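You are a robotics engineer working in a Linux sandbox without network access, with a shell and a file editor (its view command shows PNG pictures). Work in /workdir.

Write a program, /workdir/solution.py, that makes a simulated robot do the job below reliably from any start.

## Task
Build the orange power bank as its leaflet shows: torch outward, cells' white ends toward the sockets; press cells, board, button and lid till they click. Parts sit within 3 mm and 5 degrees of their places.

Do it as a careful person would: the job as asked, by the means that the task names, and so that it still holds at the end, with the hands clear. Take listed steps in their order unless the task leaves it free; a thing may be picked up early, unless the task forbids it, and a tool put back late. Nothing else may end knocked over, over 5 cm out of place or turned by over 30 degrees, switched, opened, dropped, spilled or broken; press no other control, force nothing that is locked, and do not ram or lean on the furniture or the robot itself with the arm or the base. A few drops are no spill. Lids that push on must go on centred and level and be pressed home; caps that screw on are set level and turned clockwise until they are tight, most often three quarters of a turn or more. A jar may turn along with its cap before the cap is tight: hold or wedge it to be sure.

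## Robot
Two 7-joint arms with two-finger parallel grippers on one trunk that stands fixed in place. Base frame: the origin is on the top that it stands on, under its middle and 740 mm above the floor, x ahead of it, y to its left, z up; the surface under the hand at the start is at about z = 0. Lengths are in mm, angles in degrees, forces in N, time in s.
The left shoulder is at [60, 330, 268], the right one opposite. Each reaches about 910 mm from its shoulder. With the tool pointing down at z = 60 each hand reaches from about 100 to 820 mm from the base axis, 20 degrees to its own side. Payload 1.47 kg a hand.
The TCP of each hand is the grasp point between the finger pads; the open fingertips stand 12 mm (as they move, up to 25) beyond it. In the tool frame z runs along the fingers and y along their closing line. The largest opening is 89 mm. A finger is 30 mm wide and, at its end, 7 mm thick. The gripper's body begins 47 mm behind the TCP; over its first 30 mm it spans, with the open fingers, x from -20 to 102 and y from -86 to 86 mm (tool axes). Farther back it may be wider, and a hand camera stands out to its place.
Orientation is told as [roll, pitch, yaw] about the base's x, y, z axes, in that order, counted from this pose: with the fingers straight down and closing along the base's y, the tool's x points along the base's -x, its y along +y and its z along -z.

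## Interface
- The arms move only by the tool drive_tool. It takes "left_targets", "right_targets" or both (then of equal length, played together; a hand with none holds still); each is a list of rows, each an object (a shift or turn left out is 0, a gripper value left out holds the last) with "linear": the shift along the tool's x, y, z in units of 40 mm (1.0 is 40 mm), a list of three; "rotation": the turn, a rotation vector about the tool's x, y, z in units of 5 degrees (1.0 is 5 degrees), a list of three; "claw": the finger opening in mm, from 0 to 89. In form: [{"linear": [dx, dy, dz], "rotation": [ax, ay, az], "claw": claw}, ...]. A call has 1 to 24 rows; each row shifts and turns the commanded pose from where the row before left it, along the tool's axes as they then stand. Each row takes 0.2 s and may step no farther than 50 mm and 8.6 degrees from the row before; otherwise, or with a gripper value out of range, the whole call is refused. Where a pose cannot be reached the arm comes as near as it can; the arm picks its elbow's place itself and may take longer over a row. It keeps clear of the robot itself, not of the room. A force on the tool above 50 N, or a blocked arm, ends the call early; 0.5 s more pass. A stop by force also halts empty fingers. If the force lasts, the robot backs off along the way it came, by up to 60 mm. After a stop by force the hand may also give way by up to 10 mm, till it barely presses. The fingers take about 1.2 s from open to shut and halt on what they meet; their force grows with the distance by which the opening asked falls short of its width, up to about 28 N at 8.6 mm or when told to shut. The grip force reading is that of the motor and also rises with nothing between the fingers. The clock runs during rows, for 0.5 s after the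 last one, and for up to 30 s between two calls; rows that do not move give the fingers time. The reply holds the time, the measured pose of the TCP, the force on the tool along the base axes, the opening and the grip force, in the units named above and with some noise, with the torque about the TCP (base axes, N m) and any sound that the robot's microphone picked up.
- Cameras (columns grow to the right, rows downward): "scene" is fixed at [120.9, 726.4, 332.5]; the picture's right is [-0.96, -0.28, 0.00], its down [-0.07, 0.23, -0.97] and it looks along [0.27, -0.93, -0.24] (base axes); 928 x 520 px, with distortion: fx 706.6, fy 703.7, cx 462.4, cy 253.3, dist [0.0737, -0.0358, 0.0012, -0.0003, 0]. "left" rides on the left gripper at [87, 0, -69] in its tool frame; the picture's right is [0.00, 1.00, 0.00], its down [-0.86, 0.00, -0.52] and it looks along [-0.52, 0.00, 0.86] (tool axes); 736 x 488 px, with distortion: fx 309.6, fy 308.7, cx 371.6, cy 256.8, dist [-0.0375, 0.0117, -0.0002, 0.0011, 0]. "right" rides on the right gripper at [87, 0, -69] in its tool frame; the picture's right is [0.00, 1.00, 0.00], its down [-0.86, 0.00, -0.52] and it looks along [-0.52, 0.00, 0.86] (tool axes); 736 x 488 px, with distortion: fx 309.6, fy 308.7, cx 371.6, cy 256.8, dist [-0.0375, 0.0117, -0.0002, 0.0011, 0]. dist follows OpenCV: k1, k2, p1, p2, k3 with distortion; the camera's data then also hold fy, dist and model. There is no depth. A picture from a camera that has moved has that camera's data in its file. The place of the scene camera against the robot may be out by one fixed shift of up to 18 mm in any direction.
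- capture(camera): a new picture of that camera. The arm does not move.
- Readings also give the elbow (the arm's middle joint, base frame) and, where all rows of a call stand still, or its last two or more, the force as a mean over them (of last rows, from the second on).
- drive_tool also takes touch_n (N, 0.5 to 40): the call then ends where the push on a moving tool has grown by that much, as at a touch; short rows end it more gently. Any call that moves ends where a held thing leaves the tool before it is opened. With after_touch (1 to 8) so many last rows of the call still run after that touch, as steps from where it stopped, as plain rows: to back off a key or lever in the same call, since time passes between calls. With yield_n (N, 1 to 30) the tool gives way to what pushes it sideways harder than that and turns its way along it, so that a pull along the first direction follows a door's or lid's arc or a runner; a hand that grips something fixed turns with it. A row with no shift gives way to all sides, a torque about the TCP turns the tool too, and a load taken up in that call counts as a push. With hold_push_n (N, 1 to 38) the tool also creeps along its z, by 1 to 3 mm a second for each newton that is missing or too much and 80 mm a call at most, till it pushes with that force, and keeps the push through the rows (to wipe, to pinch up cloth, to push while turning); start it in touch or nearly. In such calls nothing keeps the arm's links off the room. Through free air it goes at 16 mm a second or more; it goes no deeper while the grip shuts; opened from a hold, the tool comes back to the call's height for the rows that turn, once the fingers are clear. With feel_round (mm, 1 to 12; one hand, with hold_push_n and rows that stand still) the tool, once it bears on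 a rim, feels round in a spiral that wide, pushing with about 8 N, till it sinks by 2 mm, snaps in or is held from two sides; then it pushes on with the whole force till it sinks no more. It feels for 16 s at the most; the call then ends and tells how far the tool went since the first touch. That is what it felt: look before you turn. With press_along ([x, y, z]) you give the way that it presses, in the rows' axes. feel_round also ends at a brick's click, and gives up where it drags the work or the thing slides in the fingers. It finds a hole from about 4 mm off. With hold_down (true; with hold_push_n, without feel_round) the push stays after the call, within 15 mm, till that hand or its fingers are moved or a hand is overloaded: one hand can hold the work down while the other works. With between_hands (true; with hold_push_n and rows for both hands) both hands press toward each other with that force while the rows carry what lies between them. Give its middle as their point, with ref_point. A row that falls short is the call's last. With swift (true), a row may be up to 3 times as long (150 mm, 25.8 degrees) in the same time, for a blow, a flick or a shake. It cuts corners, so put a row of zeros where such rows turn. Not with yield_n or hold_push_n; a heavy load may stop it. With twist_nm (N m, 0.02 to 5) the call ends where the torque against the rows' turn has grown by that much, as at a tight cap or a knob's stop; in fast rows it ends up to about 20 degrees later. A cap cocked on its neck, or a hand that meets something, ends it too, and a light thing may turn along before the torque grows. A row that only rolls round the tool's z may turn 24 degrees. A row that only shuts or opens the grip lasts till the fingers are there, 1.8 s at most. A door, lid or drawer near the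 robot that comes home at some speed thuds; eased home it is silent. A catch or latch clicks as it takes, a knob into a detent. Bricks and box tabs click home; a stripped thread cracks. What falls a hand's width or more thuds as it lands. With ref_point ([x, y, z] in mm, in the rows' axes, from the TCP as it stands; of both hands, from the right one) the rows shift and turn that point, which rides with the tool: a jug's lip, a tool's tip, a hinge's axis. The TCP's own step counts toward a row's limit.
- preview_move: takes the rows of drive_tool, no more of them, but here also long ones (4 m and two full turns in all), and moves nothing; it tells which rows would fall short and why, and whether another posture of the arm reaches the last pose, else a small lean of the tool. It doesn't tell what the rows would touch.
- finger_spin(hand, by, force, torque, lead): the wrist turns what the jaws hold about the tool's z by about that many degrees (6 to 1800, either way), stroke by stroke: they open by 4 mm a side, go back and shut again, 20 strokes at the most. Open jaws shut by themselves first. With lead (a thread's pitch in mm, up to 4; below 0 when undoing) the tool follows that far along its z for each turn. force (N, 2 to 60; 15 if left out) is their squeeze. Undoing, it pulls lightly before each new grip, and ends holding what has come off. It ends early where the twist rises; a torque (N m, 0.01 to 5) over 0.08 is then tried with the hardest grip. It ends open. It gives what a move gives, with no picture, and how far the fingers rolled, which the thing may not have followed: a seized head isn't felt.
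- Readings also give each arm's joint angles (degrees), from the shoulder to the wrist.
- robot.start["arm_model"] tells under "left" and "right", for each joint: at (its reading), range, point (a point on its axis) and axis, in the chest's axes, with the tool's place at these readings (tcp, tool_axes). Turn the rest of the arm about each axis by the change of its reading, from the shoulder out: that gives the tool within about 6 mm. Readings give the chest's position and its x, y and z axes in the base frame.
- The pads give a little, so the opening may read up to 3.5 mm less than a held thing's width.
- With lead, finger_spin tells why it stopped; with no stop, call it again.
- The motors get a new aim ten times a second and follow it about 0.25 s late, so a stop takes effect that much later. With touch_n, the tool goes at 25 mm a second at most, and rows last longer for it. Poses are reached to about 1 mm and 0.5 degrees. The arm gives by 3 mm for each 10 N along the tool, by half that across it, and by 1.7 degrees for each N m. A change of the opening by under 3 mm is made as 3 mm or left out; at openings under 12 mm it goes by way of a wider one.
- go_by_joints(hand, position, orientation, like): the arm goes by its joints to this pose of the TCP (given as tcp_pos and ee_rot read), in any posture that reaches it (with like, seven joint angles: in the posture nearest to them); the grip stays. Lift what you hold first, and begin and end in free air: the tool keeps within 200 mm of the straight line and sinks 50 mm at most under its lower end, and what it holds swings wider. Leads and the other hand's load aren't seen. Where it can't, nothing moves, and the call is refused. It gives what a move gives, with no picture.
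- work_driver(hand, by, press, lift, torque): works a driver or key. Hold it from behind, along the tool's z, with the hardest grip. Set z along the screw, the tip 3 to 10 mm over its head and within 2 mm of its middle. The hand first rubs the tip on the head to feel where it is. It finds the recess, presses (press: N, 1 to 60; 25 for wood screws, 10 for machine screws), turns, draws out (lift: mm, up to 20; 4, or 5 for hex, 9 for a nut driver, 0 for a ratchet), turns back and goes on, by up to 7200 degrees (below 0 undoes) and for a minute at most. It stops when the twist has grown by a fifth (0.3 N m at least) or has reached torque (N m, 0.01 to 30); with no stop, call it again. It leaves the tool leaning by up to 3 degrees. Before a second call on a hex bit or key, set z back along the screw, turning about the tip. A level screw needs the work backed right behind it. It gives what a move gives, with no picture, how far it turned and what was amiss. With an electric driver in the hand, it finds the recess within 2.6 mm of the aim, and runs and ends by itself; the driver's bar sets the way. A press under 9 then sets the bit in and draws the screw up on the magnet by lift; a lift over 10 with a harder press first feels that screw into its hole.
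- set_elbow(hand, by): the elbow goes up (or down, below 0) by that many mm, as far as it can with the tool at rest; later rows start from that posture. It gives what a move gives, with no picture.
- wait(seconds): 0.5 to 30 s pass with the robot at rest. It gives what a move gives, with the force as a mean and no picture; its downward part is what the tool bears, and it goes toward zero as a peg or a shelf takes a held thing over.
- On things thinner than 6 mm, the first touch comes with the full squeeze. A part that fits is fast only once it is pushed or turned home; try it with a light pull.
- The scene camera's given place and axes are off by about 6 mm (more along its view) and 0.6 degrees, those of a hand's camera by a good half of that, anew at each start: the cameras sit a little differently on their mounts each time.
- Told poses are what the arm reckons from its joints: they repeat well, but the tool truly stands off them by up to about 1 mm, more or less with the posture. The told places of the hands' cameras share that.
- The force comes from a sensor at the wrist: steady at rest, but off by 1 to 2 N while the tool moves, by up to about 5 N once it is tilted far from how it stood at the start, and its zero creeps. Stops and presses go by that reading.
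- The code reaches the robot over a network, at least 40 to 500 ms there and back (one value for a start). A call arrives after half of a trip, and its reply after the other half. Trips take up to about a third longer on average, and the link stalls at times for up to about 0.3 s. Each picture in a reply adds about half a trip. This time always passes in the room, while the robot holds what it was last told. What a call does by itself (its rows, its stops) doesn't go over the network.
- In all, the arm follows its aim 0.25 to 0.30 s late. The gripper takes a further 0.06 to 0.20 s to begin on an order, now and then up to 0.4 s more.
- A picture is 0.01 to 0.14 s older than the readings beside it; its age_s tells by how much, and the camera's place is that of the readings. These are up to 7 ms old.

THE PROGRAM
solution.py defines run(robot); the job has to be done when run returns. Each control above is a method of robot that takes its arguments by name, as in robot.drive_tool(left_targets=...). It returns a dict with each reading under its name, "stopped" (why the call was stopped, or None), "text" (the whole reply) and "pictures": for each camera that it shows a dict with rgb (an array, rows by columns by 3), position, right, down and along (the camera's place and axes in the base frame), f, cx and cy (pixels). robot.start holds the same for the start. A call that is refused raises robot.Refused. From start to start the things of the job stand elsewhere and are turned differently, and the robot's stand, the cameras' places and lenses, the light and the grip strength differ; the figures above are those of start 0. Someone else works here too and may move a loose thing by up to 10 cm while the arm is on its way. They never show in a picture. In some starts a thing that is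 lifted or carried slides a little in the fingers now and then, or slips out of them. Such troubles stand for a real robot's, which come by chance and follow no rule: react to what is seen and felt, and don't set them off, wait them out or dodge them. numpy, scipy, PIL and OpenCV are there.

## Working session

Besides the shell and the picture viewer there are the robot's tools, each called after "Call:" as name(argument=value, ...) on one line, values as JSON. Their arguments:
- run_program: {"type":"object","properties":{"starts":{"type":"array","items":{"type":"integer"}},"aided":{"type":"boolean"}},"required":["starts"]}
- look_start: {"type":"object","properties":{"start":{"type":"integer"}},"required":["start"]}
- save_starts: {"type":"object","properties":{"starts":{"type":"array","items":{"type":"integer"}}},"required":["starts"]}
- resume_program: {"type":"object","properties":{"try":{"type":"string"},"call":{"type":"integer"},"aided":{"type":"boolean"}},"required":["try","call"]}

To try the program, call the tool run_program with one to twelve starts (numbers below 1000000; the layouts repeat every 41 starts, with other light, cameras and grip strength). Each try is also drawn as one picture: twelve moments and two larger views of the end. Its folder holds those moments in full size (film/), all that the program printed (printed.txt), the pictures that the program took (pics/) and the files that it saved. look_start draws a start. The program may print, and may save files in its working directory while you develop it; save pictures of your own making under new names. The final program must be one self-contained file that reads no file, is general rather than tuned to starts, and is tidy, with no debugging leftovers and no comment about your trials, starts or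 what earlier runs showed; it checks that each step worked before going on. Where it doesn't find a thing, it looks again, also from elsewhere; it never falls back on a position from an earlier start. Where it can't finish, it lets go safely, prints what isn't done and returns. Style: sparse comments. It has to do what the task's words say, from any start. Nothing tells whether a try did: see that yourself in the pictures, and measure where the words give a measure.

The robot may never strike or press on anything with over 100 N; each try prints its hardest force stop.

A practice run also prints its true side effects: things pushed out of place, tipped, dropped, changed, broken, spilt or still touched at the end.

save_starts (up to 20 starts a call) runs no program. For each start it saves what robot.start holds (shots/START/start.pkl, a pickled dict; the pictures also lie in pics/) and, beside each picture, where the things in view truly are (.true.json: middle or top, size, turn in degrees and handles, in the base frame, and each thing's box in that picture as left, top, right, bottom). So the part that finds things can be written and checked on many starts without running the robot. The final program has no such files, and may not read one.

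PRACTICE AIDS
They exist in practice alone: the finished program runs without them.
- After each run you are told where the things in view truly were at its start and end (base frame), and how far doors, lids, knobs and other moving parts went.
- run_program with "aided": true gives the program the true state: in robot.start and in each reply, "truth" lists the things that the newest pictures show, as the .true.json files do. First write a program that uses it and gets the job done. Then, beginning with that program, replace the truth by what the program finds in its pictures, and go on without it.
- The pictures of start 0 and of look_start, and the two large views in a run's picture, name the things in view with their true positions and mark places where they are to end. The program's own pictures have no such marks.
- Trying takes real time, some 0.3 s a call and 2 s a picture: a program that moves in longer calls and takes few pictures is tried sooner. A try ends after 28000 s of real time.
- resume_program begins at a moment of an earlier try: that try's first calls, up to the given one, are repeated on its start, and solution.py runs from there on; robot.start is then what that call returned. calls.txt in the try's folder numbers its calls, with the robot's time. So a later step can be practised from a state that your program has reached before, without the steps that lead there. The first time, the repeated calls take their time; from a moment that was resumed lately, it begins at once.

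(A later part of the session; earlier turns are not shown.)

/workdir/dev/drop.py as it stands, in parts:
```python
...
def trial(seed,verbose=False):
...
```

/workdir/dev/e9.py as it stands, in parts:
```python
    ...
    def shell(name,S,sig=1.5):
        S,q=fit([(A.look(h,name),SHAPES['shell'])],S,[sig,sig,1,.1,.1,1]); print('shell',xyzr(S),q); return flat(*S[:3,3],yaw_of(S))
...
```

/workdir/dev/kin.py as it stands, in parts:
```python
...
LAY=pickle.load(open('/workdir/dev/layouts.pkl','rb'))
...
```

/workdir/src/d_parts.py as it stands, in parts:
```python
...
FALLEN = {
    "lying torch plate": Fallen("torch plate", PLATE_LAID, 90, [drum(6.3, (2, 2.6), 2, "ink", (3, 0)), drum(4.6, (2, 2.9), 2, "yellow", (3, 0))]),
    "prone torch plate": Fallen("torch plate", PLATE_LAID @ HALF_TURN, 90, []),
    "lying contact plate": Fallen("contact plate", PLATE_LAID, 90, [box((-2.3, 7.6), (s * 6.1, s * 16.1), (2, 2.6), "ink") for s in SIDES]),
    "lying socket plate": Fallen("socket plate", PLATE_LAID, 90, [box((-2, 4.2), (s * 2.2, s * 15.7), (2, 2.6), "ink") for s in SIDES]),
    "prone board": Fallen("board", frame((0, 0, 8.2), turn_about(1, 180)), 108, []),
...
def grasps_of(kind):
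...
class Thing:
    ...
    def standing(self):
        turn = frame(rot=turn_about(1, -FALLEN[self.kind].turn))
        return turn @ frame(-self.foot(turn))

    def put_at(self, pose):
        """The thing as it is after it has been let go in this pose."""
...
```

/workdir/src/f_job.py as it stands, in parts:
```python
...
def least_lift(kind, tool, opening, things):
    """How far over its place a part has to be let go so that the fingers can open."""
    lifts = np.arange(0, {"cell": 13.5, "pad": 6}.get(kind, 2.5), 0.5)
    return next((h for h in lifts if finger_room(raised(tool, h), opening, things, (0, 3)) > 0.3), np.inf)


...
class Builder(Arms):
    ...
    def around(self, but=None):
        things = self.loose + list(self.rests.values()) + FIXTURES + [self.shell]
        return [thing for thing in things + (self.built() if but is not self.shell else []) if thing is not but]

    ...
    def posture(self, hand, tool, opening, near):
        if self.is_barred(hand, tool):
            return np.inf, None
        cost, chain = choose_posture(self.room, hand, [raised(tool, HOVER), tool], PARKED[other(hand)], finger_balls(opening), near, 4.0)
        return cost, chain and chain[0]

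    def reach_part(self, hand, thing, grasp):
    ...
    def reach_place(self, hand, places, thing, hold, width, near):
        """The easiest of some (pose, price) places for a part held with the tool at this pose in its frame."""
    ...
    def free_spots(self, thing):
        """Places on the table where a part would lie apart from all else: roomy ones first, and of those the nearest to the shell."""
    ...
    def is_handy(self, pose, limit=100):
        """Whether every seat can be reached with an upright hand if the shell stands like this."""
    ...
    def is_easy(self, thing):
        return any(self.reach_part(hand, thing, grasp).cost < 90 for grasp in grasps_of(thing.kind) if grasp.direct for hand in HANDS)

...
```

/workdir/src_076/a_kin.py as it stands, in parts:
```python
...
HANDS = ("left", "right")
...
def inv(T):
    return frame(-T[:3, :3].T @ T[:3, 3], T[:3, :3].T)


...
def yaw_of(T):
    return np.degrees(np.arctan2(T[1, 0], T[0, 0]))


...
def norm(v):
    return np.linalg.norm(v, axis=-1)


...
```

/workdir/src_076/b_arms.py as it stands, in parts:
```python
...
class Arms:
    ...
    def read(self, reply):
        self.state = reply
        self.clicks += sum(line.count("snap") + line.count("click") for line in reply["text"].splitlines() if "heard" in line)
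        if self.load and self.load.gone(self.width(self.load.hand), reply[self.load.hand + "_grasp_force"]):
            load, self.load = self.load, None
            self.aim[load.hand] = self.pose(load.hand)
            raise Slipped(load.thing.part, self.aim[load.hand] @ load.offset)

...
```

```bash
cd /workdir && cat dev/kin.py dev/n29.py; (python3 dev/drop.py "[8,22]" v > /tmp/d1.txt 2>&1 &) ; python3 dev/drop.py "[233,231]" v > /tmp/d2.txt 2>&1; sleep 5; head -40 /tmp/d1.txt | cut -c1-200; head -60 /tmp/d2.txt | cut -c1-200
```

```text
"""Kinematic dry run of the whole job on random layouts."""
import pickle,sys,time,os,traceback
os.environ['OMP_NUM_THREADS']=os.environ['OPENBLAS_NUM_THREADS']='1'
SRC=os.environ.get('SRC','/workdir/src')
for f in ('a_kin','b_arms','c_see','d_parts','e_find','f_job'): exec(open(f'{SRC}/{f}.py').read())
np.set_printoptions(precision=1,suppress=True,linewidth=200)
LAY=pickle.load(open('/workdir/dev/layouts.pkl','rb'))
class Fake:
    class Refused(Exception): pass
    def __init__(s):
        s.q={'left':np.array([43.0,-15.3,-5.4,119.2,-1.5,75.9,-141.7]),'right':np.array([19.3,-25.1,-3.4,132.8,-1.5,72.5,-163.3])}
        s.w={h:89. for h in HANDS}; s.n=0; s.path=0; s.start=s.reply(); s.short=0
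    def reply(s,stopped=None):
        s.n+=1; o={'stopped':stopped,'text':''}
        for h in HANDS:
            T=tool_at(h,s.q[h]); o[h+'_tcp_pos']=T[:3,3]; o[h+'_ee_rot']=Rotation.from_matrix(T[:3,:3]@TOOL_DOWN).as_euler('xyz',degrees=True)
            o[h+'_joint angles']=s.q[h]; o[h+'_width']=s.w[h]; o[h+'_grasp_force']=20; o[h+'_ft_force']=[0,0,0]
        return o
    def wait(s,seconds): return s.reply()
    def preview_move(s,**k): return {'text':''}
    def drive_tool(s,left_targets=None,right_targets=None,**k):
        h='left' if left_targets else 'right'; T=tool_at(h,s.q[h])
        for row in left_targets or right_targets:
            T=T@twist(np.r_[40*np.array(row.get('linear',(0,0,0))),5*np.array(row.get('rotation',(0,0,0)))])
            if 'claw' in row: s.w[h]=row['claw']
        Q,ok=follow(h,s.q[h],T); s.q[h]=Q[0]; s.short+=not ok[0]
        return s.reply()
    def go_by_joints(s,hand,position,orientation,like):
        s.path+=norm((np.array(like)-s.q[hand])*JOINT_WEIGHT); s.q[hand]=np.array(like); return s.reply()
def layout(seed,cramp=False):
    r=np.random.default_rng(seed); front=r.choice([505,505,505,505,455])
    new=r.choice([-420,-420,-420,-470,-520,-620,-670,-720]); room=Room((front,new)); d=front-505
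    out=[Thing('cell rest',flat(305+d,new+465,0,-90))]
    for kind,xs,ys in (('plate rest',(140,275),(80,270)),('board rest',(235,440),(95,275)),('pad rest',(310,465),(30,235))):
        for _ in range(5000):
            t=Thing(kind,flat(r.uniform(*xs)+d*(kind!='plate rest'),new+r.uniform(*ys),0,-90+r.uniform(-24,24))); P=apply(t.pose,t.shape.points[::3])
            if norm(t.pose[:2,3]-[60,-330])>115 and all(o.shape.distance(apply(inv(o.pose),P)).min()>20 for o in out+FIXTURES): break
        out.append(t)
        out+=[Thing(k,t.pose@p) for k,p in RACK.items()] if kind=='plate rest' else [Thing('board',t.pose@flat(.8,0,13))] if kind=='board rest' else [Thing('pad',t.pose@p.pose) for p in RESTING_PADS]
    for kind in ('shell','lid','cell','cell','cell','cell','button'):
        for _ in range(5000):
            x=r.uniform(50,front-15 if kind!='shell' else 370 if not cramp else 170); y=new+r.uniform(15,590 if kind!='shell' else 520)
            if kind=='shell' and not cramp and r.uniform()<.5: x=r.uniform(200,370)
            t=Thing(kind,flat(x,y,RESTING.get(kind,0),r.uniform(0,360))); P=apply(t.pose,t.shape.points[::3])
            if P[:,0].max()<front+15 and P[:,1].min()>new-25 and norm(t.pose[:2,3]-[60,-330])>160 and norm(t.pose[:2,3])>135 and all(o.shape.distance(apply(inv(o.pose),P)).min()>(45 if o in FIXTURES else 22) for o in out+FIXTURES): break
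        out.append(t)
    return room,out
class Sim(Builder):
    verbose=False
    def __init__(s,room,things):
        super().__init__(Fake()); s.room=room; s.events=[]; s.worst=0; s.slow=0
        s.shell=[t for t in things if t.kind=='shell'][0]; s.rests={t.kind:t for t in things if 'rest' in t.kind}
        s.loose=[t for t in things if t.kind!='shell' and 'rest' not in t.kind]; s.first=True; s.fitlog=[]
    def note(s,what,kind,*a):
        if what=='again': s.events.append('%d:%s'%(len(s.fitted),str(kind)[:34]))
        if what=='plan' and (kind.startswith('shell') or kind.startswith('relay')) and a[0].hand: s.events.append('%d:%s'%(len(s.fitted),kind))
        if s.verbose and what in('plan','again'): print(what,kind,*( (a[0].hand,round(a[0].cost),a[0].hand and a[0].pick.posture,a[0].hand and a[0].put.posture) if what=='plan' and a[0].hand else ()),flush=True)
    def look(s,hand): return Thing('pad',np.eye(4))
    def calibrate(s,hand): s.mount[hand]=NOMINAL_MOUNT
    def held(s,shot): return []
    def survey(s):
        s.rise(s.hand)
        for x,y in SURVEYS[0][1]: s.view_from(x,s.room.mat_right+y,SURVEYS[0][0])
        s.stale=False
    def sight(s,hand,thing): s.side_looks(hand,SIDE_VIEWS,1+(thing.part in SLOTS))
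    def sight_shell(s,*a): pass
    def sight_load(s,*a): pass
    def check_pads(s,*a): pass
    def check(s,*a): pass
    def in_slot(s,seat): return True
    def grip(s,hand,thing,grasp,opening):
        s.line(hand,thing.pose@grasp.pose); s.claw(hand,grasp.width); return inv(grasp.pose)
    def lower(s,goal,entry,stop): s.line(s.load.hand,raised(goal,max(stop,0))); return max(stop,0)
    def hook_on(s,goal,end): s.line(s.load.hand,goal); return 0
    def press(s,kind,seat):
        if kind in PRESS_SPOTS: goal=s.poise(kind,seat,PRESS_SPOTS[kind][0]); s.line(s.hand,raised(goal,HOVER))
    def go(s,hand,posture):
        t=time.process_time()
        try: super().go(hand,posture)
        finally: s.slow=max(s.slow,time.process_time()-t)
        s.fitlog.append((hand,posture))
    carry=0; tours=()
    def travel(s,hand,goal):
        s.leg=[]; super().travel(hand,goal)
        if s.load and s.load.hand==hand and s.leg:
            P=np.vstack(s.leg); L=norm(np.diff(P,axis=0)).sum(); s.carry+=L
            if L>750 or P[:,0].min()<-40 or P[:,2].max()>250: s.events.append('TOUR %d:%s L%d x%d z%d'%(len(s.fitted),s.load.thing.kind[:4],L,P[:,0].min(),P[:,2].max()))
    leg=[]
    def by_joints(s,hand,q,splits=3):
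        s.leg.append(np.array([tool_at(hand,s.joints(hand))[:3,3],tool_at(hand,q)[:3,3]])); return super().by_joints(hand,q,splits)
Thing.among=lambda s,*a:s
def dry(seed,cramp=False,verbose=False):
    room,things=layout(seed,cramp); B=Sim(room,things); B.verbose=verbose; t=time.process_time(); p0=B.shell.pose
    try: B.build(); res='ok'
    except Trouble as e: res='FAIL %s'%e
    except Exception: res='CRASH '+traceback.format_exc()[-600:]
    flips=sum(q[5]<0 or abs(q[4])>100 for h,q in B.fitlog); ev=collections.Counter(B.events)
    print(seed,res,'| room %d shell %s %d -> %s %d | cpu %d slow %d path %d flips %d/%d short %d carry %d |'%(room.mat_right,p0[:2,3].round(),yaw_of(p0),B.shell.pose[:2,3].round(),yaw_of(B.shell.pose),time.process_time()-t,B.slow,B.robot.path,flips,len(B.fitlog),B.robot.short,B.carry),', '.join(k+(' x%d'%n if n>1 else '') for k,n in ev.items()),flush=True)
    return B
if __name__=='__main__':
    for seed in eval(sys.argv[1]): dry(seed,seed>=1000,len(sys.argv)>2)
import sys
sys.argv=sys.argv[:1]
__name__='x'
exec(open('/workdir/dev/kin.py').read())
def lay29(rest=(74,-467,-81)):
    room=Room((455,-670))
    r=Thing('plate rest',flat(*rest[:2],0,rest[2]))
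    T=[Thing('shell',flat(263,-376,0,-93)),r]+[Thing(k,r.pose@p) for k,p in RACK.items()]
    pr=Thing('pad rest',flat(394,-545.5,0,-92)); T+=[pr]+[Thing('pad',pr.pose@p.pose) for p in RESTING_PADS]
    T+=[Thing('cell',flat(x,y,CELL_RADIUS,a)) for x,y,a in ((171,-316,106),(398,-113,77),(166,-443,-6),(389,-206,26))]
    T+=[Thing('board',flat(248,-529,13,-85)),Thing('board rest',flat(248,-529,0,-85)),Thing('button',flat(357,-659)),Thing('lid',flat(388,-396,0,-86)),Thing('cell rest',flat(255,-205,0,-90))]
    return room,T
plan cell
plan relay right 52 [-11.1 -18.1   0.4 163.1 -16.9  36.2 -76. ] [  0.2 -22.1  -3.3 166.1   0.3  45.8   8. ]
plan cell
plan relay right 19 [-17.7 -19.4   1.5 163.    0.8  36.3 -96. ] [ -6.8  -5.8   2.2 152.9   0.4  32.9 -84. ]
plan cell
plan relay left 47 [ 62.3  55.2   2.9  57.7  -2.6  67.2 -36. ] [ 73.9  54.9   3.1  61.3  -2.8  63.9 -24. ]
plan cell
plan relay right 134 [  78.4  -18.2  -86.2  144.7  -19.9   55.9 -160. ] [  38.8  -21.5  -82.5  151.3    0.3   44.7 -120. ]
plan cell
again the cell cannot be brought to its place
8 ok | lay 16 front 503 cell [ 320. -251.] 39 [(5, 'shell'), (8, 'torch plate')] cpu 96 | 4:relay x4, 4:the cell cannot be brought to its 
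plan cell
plan relay right 51 [-13.8 -22.9   0.  164.8  -3.3  47.8 -12. ] [-45.4  -1.   19.8 146.6  14.6  39.7  52. ]
plan cell
plan relay right 50 [-15.2 -34.7  -0.9 173.5  -0.8  41.1 -16. ] [ -5.9 -28.8   2.7 172.6   2.2  36.1 -96. ]
plan cell
plan relay right 41 [-17.7  -6.6   7.6 151.1   1.5  35.4 -12. ] [  6.9 -21.9   5.1 169.4   3.5  32.6   8. ]
plan cell
again the cell cannot be brought to its place
22 ok | lay 17 front 503 cell [ 381. -326.] 19 [(26, 'shell'), (28, 'cell')] cpu 38 | 5:relay x3, 5:the cell cannot be brought to its 
plan relay left 57 [ 36.2  24.2  52.9 126.1 -29.   42.5 -52. ] [ 63.8  15.6   9.2 126.4  -4.   38.3  80. ]
plan relay up left 289 [   7.1   57.9   55.   100.4    4.5   71.  -120. ] [ 13.2  38.1  50.4 112.2   1.4  56.5  64. ]
plan contact plate
plan relay left 40 [ 70.5  14.3   2.6 126.2  -1.   39.5 -12. ] [ 72.4  16.5   1.1 122.9  -0.5  40.6 -12. ]
plan contact plate
plan relay left 30 [ 72.4  16.5   1.1 122.9  -0.5  40.6 -12. ] [ 72.4  16.5   1.1 122.9  -0.5  40.6 -12. ]
plan contact plate
plan relay left 30 [ 72.4  16.5   1.1 122.9  -0.5  40.6 -12. ] [ 72.4  16.5   1.1 122.9  -0.5  40.6 -12. ]
plan contact plate
plan relay left 30 [ 72.4  16.5   1.1 122.9  -0.5  40.6 -12. ] [ 72.4  16.5   1.1 122.9  -0.5  40.6 -12. ]
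plan contact plate
plan relay left 30 [ 72.4  16.5   1.1 122.9  -0.5  40.6 -12. ] [ 72.4  16.5   1.1 122.9  -0.5  40.6 -12. ]
again the contact plate cannot be brought to its place
plan contact plate
plan relay left 41 [ 72.4  16.5   1.1 122.9  -0.5  40.6 -12. ] [ 72.4  16.5   1.1 122.9  -0.5  40.6 -12. ]
plan contact plate
plan relay left 30 [ 72.4  16.5   1.1 122.9  -0.5  40.6 -12. ] [ 72.4  16.5   1.1 122.9  -0.5  40.6 -12. ]
plan contact plate
plan relay left 30 [ 72.4  16.5   1.1 122.9  -0.5  40.6 -12. ] [ 72.4  16.5   1.1 122.9  -0.5  40.6 -12. ]
plan contact plate
plan relay left 30 [ 72.4  16.5   1.1 122.9  -0.5  40.6 -12. ] [ 72.4  16.5   1.1 122.9  -0.5  40.6 -12. ]
plan contact plate
plan relay left 30 [ 72.4  16.5   1.1 122.9  -0.5  40.6 -12. ] [ 72.4  16.5   1.1 122.9  -0.5  40.6 -12. ]
plan contact plate
plan relay left 30 [ 72.4  16.5   1.1 122.9  -0.5  40.6 -12. ] [ 72.4  16.5   1.1 122.9  -0.5  40.6 -12. ]
plan contact plate
plan relay left 30 [ 72.4  16.5   1.1 122.9  -0.5  40.6 -12. ] [ 72.4  16.5   1.1 122.9  -0.5  40.6 -12. ]
again the contact plate cannot be brought to its place
plan contact plate
plan relay left 41 [ 72.4  16.5   1.1 122.9  -0.5  40.6 -12. ] [ 72.4  16.5   1.1 122.9  -0.5  40.6 -12. ]
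plan contact plate
plan relay left 30 [ 72.4  16.5   1.1 122.9  -0.5  40.6 -12. ] [ 72.4  16.5   1.1 122.9  -0.5  40.6 -12. ]
plan contact plate
plan relay left 30 [ 72.4  16.5   1.1 122.9  -0.5  40.6 -12. ] [ 72.4  16.5   1.1 122.9  -0.5  40.6 -12. ]
plan contact plate
plan relay left 30 [ 72.4  16.5   1.1 122.9  -0.5  40.6 -12. ] [ 72.4  16.5   1.1 122.9  -0.5  40.6 -12. ]
plan contact plate
plan relay left 30 [ 72.4  16.5   1.1 122.9  -0.5  40.6 -12. ] [ 72.4  16.5   1.1 122.9  -0.5  40.6 -12. ]
plan contact plate
plan relay left 30 [ 72.4  16.5   1.1 122.9  -0.5  40.6 -12. ] [ 72.4  16.5   1.1 122.9  -0.5  40.6 -12. ]
plan contact plate
plan relay left 30 [ 72.4  16.5   1.1 122.9  -0.5  40.6 -12. ] [ 72.4  16.5   1.1 122.9  -0.5  40.6 -12. ]
again the contact plate cannot be brought to its place
plan contact plate
plan relay left 41 [ 72.4  16.5   1.1 122.9  -0.5  40.6 -12. ] [ 72.4  16.5   1.1 122.9  -0.5  40.6 -12. ]
plan contact plate
plan relay left 30 [ 72.4  16.5   1.1 122.9  -0.5  40.6 -12. ] [ 72.4  16.5   1.1 122.9  -0.5  40.6 -12. ]
plan contact plate
plan relay left 30 [ 72.4  16.5   1.1 122.9  -0.5  40.6 -12. ] [ 72.4  16.5   1.1 122.9  -0.5  40.6 -12. ]
plan contact plate
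plan relay left 30 [ 72.4  16.5   1.1 122.9  -0.5  40.6 -12. ] [ 72.4  16.5   1.1 122.9  -0.5  40.6 -12. ]
plan contact plate
plan relay left 30 [ 72.4  16.5   1.1 122.9  -0.5  40.6 -12. ] [ 72.4  16.5   1.1 122.9  -0.5  40.6 -12. ]
plan contact plate
plan relay left 30 [ 72.4  16.5   1.1 122.9  -0.5  40.6 -12. ] [ 72.4  16.5   1.1 122.9  -0.5  40.6 -12. ]
plan contact plate
plan relay left 30 [ 72.4  16.5   1.1 122.9  -0.5  40.6 -12. ] [ 72.4  16.5   1.1 122.9  -0.5  40.6 -12. ]
again the contact plate cannot be brought to its place
plan contact plate
plan relay left 41 [ 72.4  16.5   1.1 122.9  -0.5  40.6 -12. ] [ 72.4  16.5   1.1 122.9  -0.5  40.6 -12. ]
```

```bash
cd /workdir && cat > /tmp/diag.py <<'E'
import sys
A=sys.argv[1:]; sys.argv=sys.argv[:1]
exec(open('/workdir/dev/drop.py').read())
class Stop(BaseException): pass
orig=Builder.plan
cnt=[0]
def plan(s,things,places,direct=True):
    p=orig(s,things,places,direct)
    if not p.hand and direct and places and norm((places[0][0]-s.shell.pose)[:2,3])<100 and things[0].kind not in FALLEN:
        cnt[0]+=1
        if cnt[0]==2:
            print('shell',s.shell.pose[:2,3],yaw_of(s.shell.pose),'barred',[(h,T[:3,3]) for h,T in s.barred], 'handy',s.is_handy(s.shell.pose))
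            print('seat',inv(s.shell.pose)@places[0][0][:,3])
            for th in things:
              print('thing',th.pose[:3,3],yaw_of(th.pose))
              for g in grasps_of(th.kind):
                if not g.direct: continue
                for h in HANDS:
                    pick=s.reach_part(h,th,g)
                    out=[]
                    for pose,pr in places:
                        tool=pose@g.pose; op=max(g.width+(5 if th.kind!='pad' else 5),0)
                        out.append((round(least_lift(th.kind,tool,max(g.width+5,14),s.around(th)),1),round(s.posture(h,tool,op,None)[0])if np.isfinite(s.posture(h,tool,op,None)[0]) else 'inf'))
                    put=s.reach_place(h,places,th,g.pose,g.width,pick.posture)
                    print('  ',g.price,h,'pick',round(pick.cost,0),'put',round(put.cost,0),out)
              break
            raise Stop
    return p
Builder.plan=plan
for seed in eval(A[0]):
    cnt[0]=0
    try: trial(seed)
    except Stop: pass
E
(python3 /tmp/diag.py "[233]" > /tmp/d1.txt 2>&1 &); python3 /tmp/diag.py "[22]" 2>&1 | cut -c1-200 | head -60; cat /tmp/d1.txt | cut -c1-200 | head -50; sed -n 278,284p src/f_job.py; grep -n "def grasps_of" -A52 src/d_parts.py
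```

```text
shell [ 357.8 -393.8] -179.32530180341374 barred [] handy True
seat [ 19.4 -11.1  11.7   1. ]
thing [ 338.2 -382.9   11.8] -179.32530180341374
   0.0 left pick inf put 128.0 [(inf, 'inf'), (inf, 'inf'), (np.float64(12.5), 'inf'), (inf, 'inf'), (np.float64(11.0), 3)]
   0.0 right pick inf put 135.0 [(inf, 7), (inf, 6), (np.float64(12.5), 11), (inf, 4), (np.float64(11.0), 12)]
   13.0 left pick inf put 130.0 [(inf, 'inf'), (inf, 'inf'), (np.float64(12.5), 'inf'), (inf, 'inf'), (np.float64(11.0), 4)]
   13.0 right pick inf put 135.0 [(inf, 7), (inf, 6), (np.float64(12.5), 11), (inf, 5), (np.float64(11.0), 12)]
   13.0 left pick inf put 127.0 [(inf, 'inf'), (inf, 'inf'), (np.float64(12.5), 'inf'), (inf, 'inf'), (np.float64(11.0), 1)]
   13.0 right pick inf put 137.0 [(inf, 10), (inf, 6), (np.float64(12.5), 14), (inf, 4), (np.float64(11.0), 13)]
   0.0 left pick inf put 128.0 [(inf, 'inf'), (inf, 'inf'), (np.float64(12.5), 'inf'), (inf, 'inf'), (np.float64(11.0), 3)]
   0.0 right pick inf put 135.0 [(inf, 11), (inf, 6), (np.float64(12.5), 14), (inf, 4), (np.float64(11.0), 12)]
   13.0 left pick inf put 130.0 [(inf, 'inf'), (inf, 'inf'), (np.float64(12.5), 'inf'), (inf, 'inf'), (np.float64(11.0), 4)]
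   13.0 right pick inf put 135.0 [(inf, 12), (inf, 7), (np.float64(12.5), 14), (inf, 5), (np.float64(11.0), 12)]
   13.0 left pick inf put 127.0 [(inf, 'inf'), (inf, 'inf'), (np.float64(12.5), 'inf'), (inf, 'inf'), (np.float64(11.0), 1)]
   13.0 right pick inf put 137.0 [(inf, 13), (inf, 6), (np.float64(12.5), 14), (inf, 4), (np.float64(11.0), 13)]
shell [ 142.9 -145.2] -85.79665361005087 barred [] handy True
seat [-16.8   0.    2.2   1. ]
thing [ 200. -141.    0.] -175.7966536100509
   0.0 left pick 0.0 put inf [(inf, 0)]
   0.0 right pick 52.0 put inf [(inf, 49)]
   17.759999999999998 left pick 3.0 put inf [(inf, 2)]
   17.759999999999998 right pick 48.0 put inf [(inf, 39)]
   17.759999999999998 left pick 25.0 put inf [(inf, 12)]
   17.759999999999998 right pick 22.0 put inf [(inf, 74)]
   47.04 left pick 7.0 put inf [(inf, 4)]
   47.04 right pick 64.0 put inf [(inf, 11)]
   47.04 left pick 40.0 put inf [(inf, 31)]
   47.04 right pick 20.0 put inf [(inf, 82)]
   0.0 left pick 12.0 put inf [(inf, 0)]
   0.0 right pick 52.0 put inf [(inf, 42)]
   17.759999999999998 left pick 30.0 put inf [(inf, 12)]
   17.759999999999998 right pick 21.0 put inf [(inf, 59)]
   17.759999999999998 left pick 20.0 put inf [(inf, 2)]
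   17.759999999999998 right pick 49.0 put inf [(inf, 36)]
   47.04 left pick 41.0 put inf [(inf, 31)]
   47.04 right pick 19.0 put inf [(inf, 82)]
   47.04 left pick 23.0 put inf [(inf, 3)]
   47.04 right pick 56.0 put inf [(inf, 10)]
   30.0 left pick 0.0 put inf [(inf, 0)]
   30.0 right pick 52.0 put inf [(inf, 50)]
   47.76 left pick 3.0 put inf [(inf, 2)]
   47.76 right pick 48.0 put inf [(inf, 39)]
   47.76 left pick 24.0 put inf [(inf, 13)]
   47.76 right pick 24.0 put inf [(inf, 74)]
   77.03999999999999 left pick 6.0 put inf [(inf, 3)]
   77.03999999999999 right pick 59.0 put inf [(inf, 10)]
   77.03999999999999 left pick 40.0 put inf [(inf, 31)]
   77.03999999999999 right pick 20.0 put inf [(inf, 87)]
   30.0 left pick 12.0 put inf [(inf, 0)]
   30.0 right pick 53.0 put inf [(inf, 43)]
   47.76 left pick 29.0 put inf [(inf, 13)]
   47.76 right pick 22.0 put inf [(inf, 59)]
   47.76 left pick 20.0 put inf [(inf, 2)]
   47.76 right pick 49.0 put inf [(inf, 36)]
   77.03999999999999 left pick 41.0 put inf [(inf, 31)]
   77.03999999999999 right pick 17.0 put inf [(inf, 87)]
   77.03999999999999 left pick 23.0 put inf [(inf, 3)]
   77.03999999999999 right pick 56.0 put inf [(inf, 10)]
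        return best

    def reach_place(self, hand, places, thing, hold, width, near):
        """The easiest of some (pose, price) places for a part held with the tool at this pose in its frame."""
        best, opening, things = NO_REACH, max(width + 4.5, 12), self.around(thing)
        for pose, price in places:
            tool = pose @ hold
119:def grasps_of(kind):
120-    ways, leans = (0, 180), (0, -12, 12, -24, 24)
121-    if kind in SLOTS:
122-        return ([Grasp(2.5, tips - abs(lean) / 20, yaw, 0, lean, price=10 * (tips - 11)) for tips in (11, 14) for yaw in (-90, 90) for lean in leans]
123-                + [Grasp(40.5, 8, yaw, 0, lean, False, 40, 0, lean / 4) for yaw in ways for lean in (0, -20, 20, -32, 32)])
124-    if kind == "lying button":
125-        return [Grasp(12.2, 2.8, 0, -4, STEEP)] + [
126-            Grasp(width, 2, yaw + way, 0, lean, False, abs(aside), 0, aside + 6 * np.sign(lean))
127-            for width, yaw in ((12.2, 0), (13.5, 90)) for way in ways for lean in leans for aside in ((0, 4 * np.sign(lean)) if lean else (0, -9, 9))]
128-    if kind == "upturned button":
129-        return [Grasp(12.2, 2.8, 0, -6, STEEP)] + [Grasp(12.2, 5.5, yaw, 7.5, 0, False) for yaw in ways]
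130-    if kind in FALLEN:
131-        long, short, shift = (39, 30, 2.5) if kind == "prone board" else (40.5, 21, -1.5)
132-        return ([Grasp(long, 3.5, 0, shift, STEEP, probe=4.5)]
133-                + [Grasp(width, 2.8, yaw + way, 0, lean, False, abs(aside), 4.5, aside + 12.5 * np.sign(lean))
134-                   for width, yaw, reach in ((long, 0, 6), (short, 90, 14)) for way in ways
135-                   for lean in (0, -15, 15, -30, 30, 45) for aside in (0, -reach, reach)])
136-    if kind == "cell":
137-        return ([Grasp(18.5, -2.2, yaw, shift, 0, price=abs(shift)) for yaw in ways for shift in (0, -13, 13)]
138-                + [Grasp(18.5, -6, yaw, shift, lean, False, abs(shift)) for yaw in ways for shift in (0, -24, 24)
139-                   for lean in (0, -18, 18, -32, 32)]
140-                + [Grasp(64, -5, yaw, 0, lean, False, 10 + abs(aside), 0, aside) for yaw in (-90, 90)
141-                   for lean, aside in ((0, 0), (0, -9), (0, 9), (-25, 0), (25, 0), (-25, -12), (25, 12))])
142-    if kind == "board":
143-        return ([Grasp(31, 3, yaw, -0.7, lean, lean == 0) for yaw in ways for lean in (0, -10, 10)]
144-                + [Grasp(31, 5, yaw, shift, 0, False, 20) for yaw in ways for shift in (-0.7, 11, 18)]
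145-                + [Grasp(31, 2.5, yaw, 7.5, lean, False, 0, 0, 9 * np.sign(lean)) for yaw in ways for lean in (-20, 20, -32, 32)]
146-                + [Grasp(30.5, 2.3, yaw, 0, 0, False, 60 + abs(aside), 4.5, aside) for yaw in (-90, 90) for aside in (0, -12, 12)])
147-    if kind == "button":
148-        return ([Grasp(12.2, 5.5, yaw, 7.5) for yaw in ways]
149-                + [Grasp(12.2, 2.5, 0, 0, lean, False) for lean in (0, -18, 18, -32, 32, 45)])
150-    if kind == "pad":
151-        return ([Grasp(39, -3 - abs(lean) / 20, 0, 0, lean) for lean in leans]
152-                + [Grasp(39, 2.8, 0, shift, 0, True, 60 + abs(shift), 5) for shift in (0, -14, 14)]
153-                + [Grasp(64, 2.8, 90, 0, 0, False, 70 + abs(aside), 5, aside) for aside in (0, -10, 10)])
154-    return ([Grasp(46.4, 3, yaw, shift, lean, price=abs(shift)) for yaw in ways for shift in (0, -30, 30) for lean in leans]
155-            + [Grasp(46.4, tips, yaw, shift, 0, False, abs(shift) + 4 * tips) for tips in (6, 10) for yaw in ways
156-               for shift in (0, -50, 50, -72, 72) if kind == "lid"])
157-
158-
159-POINTING = [Grasp(0, 0, yaw, 0, lean) for lean in (0, -12, 12, -24, 24) for yaw in (0, 180)]
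160-CORNERING = [Grasp(0, 0, yaw, 0, lean, aside=10 * np.sign(lean)) for lean in (-12, 12, -24, 24) for yaw in (0, 180)]
161-
162-
163-def twins_of(kind):
164-    """Turns that leave a part looking the same, each with a price."""
165-    if kind == "cell":
166-        return [(frame(rot=turn_about(0, a)), 2 * abs(a)) for a in (0, -8, 8, -LEAN, LEAN)]
167-    turns = range(0, 360, 30) if kind in ("button", "upturned button") else (0, 180) if kind == "pad" else (0,)
168-    return [(flat(0, 0, 0, a), 0) for a in turns]
169-
170-
171-class Thing:
```

```bash
cd /workdir && cat > /tmp/l.py <<'E'
exec(open('/workdir/dev/n29.py').read())
for i,k in enumerate(sorted(LAY)):
    c,L=LAY[k]; sh=[p for n,p in L if n=='shell'][0]
    ins=[(n,(inv(sh)@p)[:3,3].round()) for n,p in L if n!='shell' and (np.abs((inv(sh)@p)[:2,3])<[95,25]).all()]
    if ins: print(i,k,ins)
r=np.random.default_rng(233); print(int(r.integers(0,len(LAY)+3)))
r=np.random.default_rng(231); print(int(r.integers(0,len(LAY)+3)))
for s in (8,22,35,209): r=np.random.default_rng(s); print(s,int(r.integers(0,len(LAY)+3)))
E
python3 /tmp/l.py
```

```text
2 2 [('torch plate', array([-90.,   0.,   2.])), ('contact plate', array([-17.,   0.,   2.])), ('socket plate', array([90.,  0.,  2.])), ('cell', array([-53., -11.,  12.])), ('cell', array([-53.,  11.,  12.])), ('cell', array([ 19., -11.,  12.])), ('cell', array([19., 11., 12.])), ('board', array([72., -0.,  9.])), ('button', array([63.,  0., 13.])), ('pad', array([-53.,   0.,  21.])), ('pad', array([19.,  0., 21.]))]
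16 16 [('torch plate', array([-90.,   0.,   2.])), ('contact plate', array([-17.,   0.,   2.])), ('socket plate', array([90.,  0.,  2.])), ('cell', array([-53.,  11.,  12.])), ('cell', array([-53., -11.,  12.])), ('cell', array([ 19., -11.,  12.])), ('cell', array([19., 11., 12.])), ('board', array([72.,  0.,  9.])), ('button', array([63.,  0., 13.])), ('pad', array([-53.,   0.,  21.])), ('pad', array([19.,  0., 21.]))]
17 17 [('torch plate', array([-90.,   0.,   2.])), ('contact plate', array([-17.,   0.,   2.])), ('socket plate', array([90.,  0.,  2.])), ('cell', array([-53., -11.,  12.])), ('cell', array([-53.,  11.,  12.])), ('cell', array([19., 11., 12.])), ('cell', array([ 19., -11.,  12.])), ('board', array([72.,  0.,  9.])), ('button', array([63.,  0., 13.])), ('pad', array([-53.,   0.,  21.])), ('pad', array([19.,  0., 21.]))]
2
4
8 16
22 17
35 2
209 16
```

```bash
cd /workdir && grep -n "^231" /tmp/d2.txt | cut -c1-300; awk '/^233/{f=1;next} f' /tmp/d2.txt | head -40 | cut -c1-170; grep -n "def standing" -B22 -A30 src/d_parts.py
```

```text
729:231 FAIL slow | lay 4 front 503 prone board [ 321. -238.] 68 [(3, 'shell'), (6, 'socket plate')] cpu 141 | 7:relay x21, 7:the board cannot be brought to its x3
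plan relay left 21 [ 67.1  40.1  -2.3  86.7   1.9  53.2 -48. ] [  65.1   18.6    1.2  121.6   -0.6   39.8 -112. ]
plan relay up
plan relay up
plan relay up
plan relay up
plan relay up
plan relay up
plan relay up
plan relay up
plan relay up
plan relay up
plan relay up
plan relay up
plan relay up
plan relay up
plan relay up
plan relay up
plan relay up
plan relay up
plan relay up
plan relay up
plan relay up
plan relay up
plan relay up
plan relay up
plan relay up
plan relay up
plan relay up
plan relay up
plan relay up
plan relay up
plan relay left 29 [  65.1   18.6    1.2  121.6   -0.6   39.8 -112. ] [  65.1   18.6    1.2  121.6   -0.6   39.8 -112. ]
plan relay up
plan relay up
plan relay up
plan relay up
plan relay up
plan relay up
plan relay up
plan relay up
174-    def __init__(self, kind, pose, stray=False, sure=0.05):
175-        self.kind, self.pose, self.stray, self.sure, self.shape = kind, pose, stray, sure, SHAPES[kind]
176-        self.part = FALLEN[kind].part if kind in FALLEN else kind
177-
178-    def play(self, shift, height, turn):
179-        """How far off the pose may be, along and about its own axes."""
180-        half = np.ptp(self.shape.corners, axis=0) / 2
181-        lean = np.minimum(3 * height, 100 * height / half[[1, 0]]) if self.stray else (0, 4 * (self.kind in SLOTS) + (self.kind == "cell"))
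182-        spin = (0, 1, 1) if self.kind in ("cell", "lying button") else self.part != "button"
183-        return np.r_[shift, shift, height, np.maximum(np.r_[lean, turn] * spin, 0.02)]
184-
185-    def grounded(self, pose):
186-        """A measured pose, kept from sinking into the table. The button is too small to show a slight tilt there."""
187-        low = apply(pose, self.shape.corners)[:, 2].min()
188-        if self.part == "button" and low < 2 and tilt_of(pose) < 12:
189-            return flat(*pose[:2, 3], 0, yaw_of(pose))
190-        return raised(pose, max(0, -low))
191-
192-    def foot(self, pose):
193-        """The middle of the edge that is lowest in this pose."""
194-        return self.shape.corners[np.argmin(apply(pose, self.shape.corners)[:, 2])] * [1, 0, 1]
195-
196:    def standing(self):
197-        turn = frame(rot=turn_about(1, -FALLEN[self.kind].turn))
198-        return turn @ frame(-self.foot(turn))
199-
200-    def put_at(self, pose):
201-        """The thing as it is after it has been let go in this pose."""
202-        if self.kind not in FALLEN or tilt_of(pose) < 45:
203-            return Thing(self.kind, pose, sure=self.sure)
204-        thing = Thing(self.part, pose @ FALLEN[self.kind].laid)
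205-        if self.kind == "upturned button":
206-            thing = Thing("lying button", thing.pose @ inv(FALLEN["lying button"].laid), sure=1)
207-        foot, yaw = thing.foot(thing.pose), np.degrees(np.arctan2(-thing.pose[0, 1], thing.pose[1, 1]))
208-        thing.pose = flat(*apply(thing.pose, foot)[:2], 0, yaw) @ flat(-foot[0], 0)
209-        return thing
210-
211-
212-FIXTURES = [Thing("mast", flat(0, 0))] + [Thing("arm base", flat(*SHOULDER[hand][:2])) for hand in HANDS]
213-
214-
215-class Load:
216-    """A part in a hand; the offset is its pose in the tool's frame."""
217-
218-    def __init__(self, hand, thing, grasp, offset, width):
219-        self.hand, self.thing, self.grasp, self.offset, self.width = hand, thing, grasp, offset, width
220-
221-    def balls(self):
222-        corners = self.thing.shape.corners
223-        low, high = corners.min(0), corners.max(0)
224-        spots = [(x, y, low[2] + 4) for x in np.linspace(low[0] + 4, high[0] - 4, 4) for y in (low[1] + 4, high[1] - 4)]
225-        return [(*p, 5) for p in apply(self.offset, spots)]
226-
```

```bash
cd /workdir && cat > /tmp/diag.py <<'E'
import sys
A=sys.argv[1:]; sys.argv=sys.argv[:1]
exec(open('/workdir/dev/drop.py').read())
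class Stop(BaseException): pass
orig=Builder.relay
def relay(s,things,stand=False):
    first=things[0]
    if stand:
        print('first',first.kind,first.pose[:3,3],yaw_of(first.pose),'shell',s.shell.pose[:2,3],yaw_of(s.shell.pose))
        g=grasps_of(first.kind)[0]
        picks={h:s.reach_part(h,first,g) for h in HANDS}; print({h:(p.cost,p.posture) for h,p in picks.items()})
        for poses in itertools.islice(s.free_spots(first),30):
            poses=[p@first.standing() for p in poses]
            print(poses[0][:2,3],[(s.is_easy(first.put_at(p)),[round(min(999,s.reach_place(h,[(p,0)],first,g.pose,g.width,picks[h].posture).cost)) for h in HANDS]) for p in poses])
        raise Stop
    return orig(s,things,stand)
Builder.relay=relay
for seed in eval(A[0]):
    try: trial(seed)
    except Stop: pass
E
python3 /tmp/diag.py "[231]" 2>&1 | cut -c1-200 | head -60; grep -n "FALLEN\b" src/d_parts.py | head; sed -n '/^Fall/,/^MISTAKES/p' src/d_parts.py
```

```text
first prone board [ 260. -126.    0.] 1.2471665664843101 shell [ 327.5 -118.9] -88.75283343351569
{'left': (np.float64(82.00209942748705), array([  22. ,   55.1,   34.4,   82.7,   15.7,   86. , -132. ])), 'right': (np.float64(87.07314426207421), array([   7.4,   28. ,   19.6,  120. ,   14.3,   86.
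[ 260.  -127.7] [(True, [999, 999]), (True, [999, 999]), (True, [999, 999]), (True, [999, 999])]
[ 395.  -112.7] [(True, [999, 999]), (True, [999, 999])]
[261.7 -81. ] [(False, [999, 999]), (False, [999, 999])]
[ 261.7 -171. ] [(False, [999, 999]), (False, [999, 999])]
[261.7 -36. ] [(True, [999, 999]), (True, [999, 999])]
[ 215.  -127.7] [(True, [999, 999]), (True, [999, 999]), (True, [999, 999]), (True, [999, 999])]
[ 261.7 -216. ] [(True, [999, 999]), (True, [999, 999])]
[215.  -82.7] [(True, [999, 999]), (True, [999, 999]), (True, [999, 999]), (True, [999, 999])]
[215.  -37.7] [(True, [999, 999]), (True, [999, 999]), (True, [999, 999]), (True, [999, 999])]
[ 351.7 -261. ] [(True, [999, 999])]
[215.    7.3] [(True, [999, 999]), (True, [999, 999]), (True, [999, 999]), (True, [999, 999])]
[ 395.  -277.7] [(True, [999, 999]), (True, [999, 999]), (True, [999, 999]), (True, [999, 999])]
[216.7  54. ] [(True, [999, 999]), (True, [999, 999])]
[ 380.  -322.7] [(True, [999, 999]), (True, [999, 999]), (True, [999, 999]), (True, [999, 999])]
[320.  112.3] [(True, [999, 999]), (True, [999, 999])]
[365.  115.7] [(True, [999, 999])]
[275.  112.3] [(True, [999, 999]), (True, [999, 999]), (True, [999, 999]), (True, [999, 999])]
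[216.7  99. ] [(True, [999, 999]), (True, [999, 999])]
[390.  -72.7] [(True, [999, 999]), (True, [999, 999]), (True, [999, 999]), (True, [999, 999])]
[ 435.  -117.7] [(True, [999, 999]), (True, [999, 999]), (True, [999, 999]), (True, [999, 999])]
[390.  -27.7] [(True, [999, 999]), (True, [999, 999]), (True, [999, 999]), (True, [999, 999])]
[ 180.  -102.7] [(True, [999, 999]), (True, [999, 999]), (True, [999, 999]), (True, [999, 999])]
[ 180.  -147.7] [(True, [999, 999]), (True, [999, 999]), (True, [999, 999]), (True, [999, 999])]
[180.  -57.7] [(True, [999, 999]), (True, [999, 999]), (True, [999, 999]), (True, [999, 999])]
[ 450.  -252.7] [(True, [999, 999])]
[180.  -12.7] [(True, [999, 999]), (True, [999, 999]), (True, [999, 999]), (True, [999, 999])]
[ 435.  -297.7] [(True, [999, 999]), (True, [999, 999]), (True, [999, 999]), (True, [999, 999])]
[180.   32.3] [(True, [999, 999]), (True, [999, 999]), (True, [999, 999]), (True, [999, 999])]
[ 225.  -327.7] [(True, [999, 999]), (True, [999, 999]), (True, [999, 999]), (True, [999, 999])]
[ 330.  -357.7] [(True, [999, 999]), (True, [999, 999])]
90:FALLEN = {
99:SHAPES.update((kind, Shape([solid.moved(f.laid) for solid in SHAPES[f.part].solids] + f.marks, 1.0)) for kind, f in FALLEN.items())
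130:    if kind in FALLEN:
176:        self.part = FALLEN[kind].part if kind in FALLEN else kind
197:        turn = frame(rot=turn_about(1, -FALLEN[self.kind].turn))
202:        if self.kind not in FALLEN or tilt_of(pose) < 45:
204:        thing = Thing(self.part, pose @ FALLEN[self.kind].laid)
206:            thing = Thing("lying button", thing.pose @ inv(FALLEN["lying button"].laid), sure=1)
Fallen = collections.namedtuple("Fallen", "part laid turn marks")
FALLEN = {
    "lying torch plate": Fallen("torch plate", PLATE_LAID, 90, [drum(6.3, (2, 2.6), 2, "ink", (3, 0)), drum(4.6, (2, 2.9), 2, "yellow", (3, 0))]),
    "prone torch plate": Fallen("torch plate", PLATE_LAID @ HALF_TURN, 90, []),
    "lying contact plate": Fallen("contact plate", PLATE_LAID, 90, [box((-2.3, 7.6), (s * 6.1, s * 16.1), (2, 2.6), "ink") for s in SIDES]),
    "lying socket plate": Fallen("socket plate", PLATE_LAID, 90, [box((-2, 4.2), (s * 2.2, s * 15.7), (2, 2.6), "ink") for s in SIDES]),
    "prone board": Fallen("board", frame((0, 0, 8.2), turn_about(1, 180)), 108, []),
    "lying button": Fallen("button", frame((-6.75, 0, 6.1), turn_about(1, 90)), 78, []),
    "upturned button": Fallen("button", frame((0, 0, 13.5), turn_about(1, 180)), 66, []),
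}
SHAPES.update((kind, Shape([solid.moved(f.laid) for solid in SHAPES[f.part].solids] + f.marks, 1.0)) for kind, f in FALLEN.items())
ROUND_TOPPED = Shape([drum(radius, span, 0, "yellow", (0, 6.1)) for radius, span in ((6.1, (-6.75, 5.6)), (5.1, (5.6, 6.75)))], 0.7)
ON_END = frame((0, 10.5, 20.27), turn_about(0, 90))


# ---------------------------------------------------------------- grasps

class Grasp:
    """The tool's pose in a part's frame. Those that are not direct serve only to bring a part to a better spot.

    With a probe, the fingers go up to that much deeper, till they touch what the part lies on."""

    def __init__(self, width, tips, yaw, shift=0.0, lean=0.0, direct=True, price=0.0, probe=0.0, aside=0.0):
        corner = 12.5 * abs(np.sin(np.radians(lean)))
        self.tips = frame((shift, 0, tips + corner)) @ down(0, 0, 0, yaw) @ frame((aside, 0, 0), turn_about(1, lean))
        self.pose = self.tips @ frame((0, 0, -tip_of(width)))
        self.width, self.direct, self.probe = width, direct, probe
        self.price = price + abs(lean) + 0.04 * lean ** 2


def grasps_of(kind):
    ways, leans = (0, 180), (0, -12, 12, -24, 24)
    if kind in SLOTS:
        return ([Grasp(2.5, tips - abs(lean) / 20, yaw, 0, lean, price=10 * (tips - 11)) for tips in (11, 14) for yaw in (-90, 90) for lean in leans]
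                + [Grasp(40.5, 8, yaw, 0, lean, False, 40, 0, lean / 4) for yaw in ways for lean in (0, -20, 20, -32, 32)])
    if kind == "lying button":
        return [Grasp(12.2, 2.8, 0, -4, STEEP)] + [
            Grasp(width, 2, yaw + way, 0, lean, False, abs(aside), 0, aside + 6 * np.sign(lean))
            for width, yaw in ((12.2, 0), (13.5, 90)) for way in ways for lean in leans for aside in ((0, 4 * np.sign(lean)) if lean else (0, -9, 9))]
    if kind == "upturned button":
        return [Grasp(12.2, 2.8, 0, -6, STEEP)] + [Grasp(12.2, 5.5, yaw, 7.5, 0, False) for yaw in ways]
    if kind in FALLEN:
        long, short, shift = (39, 30, 2.5) if kind == "prone board" else (40.5, 21, -1.5)
        return ([Grasp(long, 3.5, 0, shift, STEEP, probe=4.5)]
                + [Grasp(width, 2.8, yaw + way, 0, lean, False, abs(aside), 4.5, aside + 12.5 * np.sign(lean))
                   for width, yaw, reach in ((long, 0, 6), (short, 90, 14)) for way in ways
                   for lean in (0, -15, 15, -30, 30, 45) for aside in (0, -reach, reach)])
    if kind == "cell":
        return ([Grasp(18.5, -2.2, yaw, shift, 0, price=abs(shift)) for yaw in ways for shift in (0, -13, 13)]
                + [Grasp(18.5, -6, yaw, shift, lean, False, abs(shift)) for yaw in ways for shift in (0, -24, 24)
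                   for lean in (0, -18, 18, -32, 32)]
                + [Grasp(64, -5, yaw, 0, lean, False, 10 + abs(aside), 0, aside) for yaw in (-90, 90)
                   for lean, aside in ((0, 0), (0, -9), (0, 9), (-25, 0), (25, 0), (-25, -12), (25, 12))])
    if kind == "board":
        return ([Grasp(31, 3, yaw, -0.7, lean, lean == 0) for yaw in ways for lean in (0, -10, 10)]
                + [Grasp(31, 5, yaw, shift, 0, False, 20) for yaw in ways for shift in (-0.7, 11, 18)]
                + [Grasp(31, 2.5, yaw, 7.5, lean, False, 0, 0, 9 * np.sign(lean)) for yaw in ways for lean in (-20, 20, -32, 32)]
                + [Grasp(30.5, 2.3, yaw, 0, 0, False, 60 + abs(aside), 4.5, aside) for yaw in (-90, 90) for aside in (0, -12, 12)])
    if kind == "button":
        return ([Grasp(12.2, 5.5, yaw, 7.5) for yaw in ways]
                + [Grasp(12.2, 2.5, 0, 0, lean, False) for lean in (0, -18, 18, -32, 32, 45)])
    if kind == "pad":
        return ([Grasp(39, -3 - abs(lean) / 20, 0, 0, lean) for lean in leans]
                + [Grasp(39, 2.8, 0, shift, 0, True, 60 + abs(shift), 5) for shift in (0, -14, 14)]
                + [Grasp(64, 2.8, 90, 0, 0, False, 70 + abs(aside), 5, aside) for aside in (0, -10, 10)])
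    return ([Grasp(46.4, 3, yaw, shift, lean, price=abs(shift)) for yaw in ways for shift in (0, -30, 30) for lean in leans]
            + [Grasp(46.4, tips, yaw, shift, 0, False, abs(shift) + 4 * tips) for tips in (6, 10) for yaw in ways
               for shift in (0, -50, 50, -72, 72) if kind == "lid"])


POINTING = [Grasp(0, 0, yaw, 0, lean) for lean in (0, -12, 12, -24, 24) for yaw in (0, 180)]
CORNERING = [Grasp(0, 0, yaw, 0, lean, aside=10 * np.sign(lean)) for lean in (-12, 12, -24, 24) for yaw in (0, 180)]


def twins_of(kind):
    """Turns that leave a part looking the same, each with a price."""
    if kind == "cell":
        return [(frame(rot=turn_about(0, a)), 2 * abs(a)) for a in (0, -8, 8, -LEAN, LEAN)]
    turns = range(0, 360, 30) if kind in ("button", "upturned button") else (0, 180) if kind == "pad" else (0,)
    return [(flat(0, 0, 0, a), 0) for a in turns]


class Thing:
    """A stray thing may lean on others. Sure is the weight of what has shown which way round it lies."""

    def __init__(self, kind, pose, stray=False, sure=0.05):
        self.kind, self.pose, self.stray, self.sure, self.shape = kind, pose, stray, sure, SHAPES[kind]
        self.part = FALLEN[kind].part if kind in FALLEN else kind

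    def play(self, shift, height, turn):
        """How far off the pose may be, along and about its own axes."""
        half = np.ptp(self.shape.corners, axis=0) / 2
        lean = np.minimum(3 * height, 100 * height / half[[1, 0]]) if self.stray else (0, 4 * (self.kind in SLOTS) + (self.kind == "cell"))
        spin = (0, 1, 1) if self.kind in ("cell", "lying button") else self.part != "button"
        return np.r_[shift, shift, height, np.maximum(np.r_[lean, turn] * spin, 0.02)]

    def grounded(self, pose):
        """A measured pose, kept from sinking into the table. The button is too small to show a slight tilt there."""
        low = apply(pose, self.shape.corners)[:, 2].min()
        if self.part == "button" and low < 2 and tilt_of(pose) < 12:
            return flat(*pose[:2, 3], 0, yaw_of(pose))
        return raised(pose, max(0, -low))

    def foot(self, pose):
        """The middle of the edge that is lowest in this pose."""
        return self.shape.corners[np.argmin(apply(pose, self.shape.corners)[:, 2])] * [1, 0, 1]

    def standing(self):
        turn = frame(rot=turn_about(1, -FALLEN[self.kind].turn))
        return turn @ frame(-self.foot(turn))

    def put_at(self, pose):
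        """The thing as it is after it has been let go in this pose."""
        if self.kind not in FALLEN or tilt_of(pose) < 45:
            return Thing(self.kind, pose, sure=self.sure)
        thing = Thing(self.part, pose @ FALLEN[self.kind].laid)
        if self.kind == "upturned button":
            thing = Thing("lying button", thing.pose @ inv(FALLEN["lying button"].laid), sure=1)
        foot, yaw = thing.foot(thing.pose), np.degrees(np.arctan2(-thing.pose[0, 1], thing.pose[1, 1]))
        thing.pose = flat(*apply(thing.pose, foot)[:2], 0, yaw) @ flat(-foot[0], 0)
        return thing


FIXTURES = [Thing("mast", flat(0, 0))] + [Thing("arm base", flat(*SHOULDER[hand][:2])) for hand in HANDS]


class Load:
    """A part in a hand; the offset is its pose in the tool's frame."""

    def __init__(self, hand, thing, grasp, offset, width):
        self.hand, self.thing, self.grasp, self.offset, self.width = hand, thing, grasp, offset, width

    def balls(self):
        corners = self.thing.shape.corners
        low, high = corners.min(0), corners.max(0)
        spots = [(x, y, low[2] + 4) for x in np.linspace(low[0] + 4, high[0] - 4, 4) for y in (low[1] + 4, high[1] - 4)]
        return [(*p, 5) for p in apply(self.offset, spots)]

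    def gone(self, width, grip):
        return width < self.width - min(4, 0.5 * self.width) or grip < 0.8


STEPS = ([(kind, flat(x, 0, FLOOR)) for kind, x in SLOTS.items()]
         + [("cell", flat(x, s * LANE, FLOOR + CELL_RADIUS + 0.2)) for x in BAYS for s in SIDES]
         + [("board", flat(BOARD_X, 0, PEDESTAL)), ("button", flat(BUTTON_X, 0, PEDESTAL + 3.6))]
         + [("pad", flat(x, 0, FLOOR + 2 * CELL_RADIUS + 0.2)) for x in BAYS] + [("lid", flat(0, 0, RIM))])
MISTAKES = {"shell": [HALF_TURN], "cell": [flat(-10.8, 0, 0, 180)]}  # poses that look much alike from afar
```

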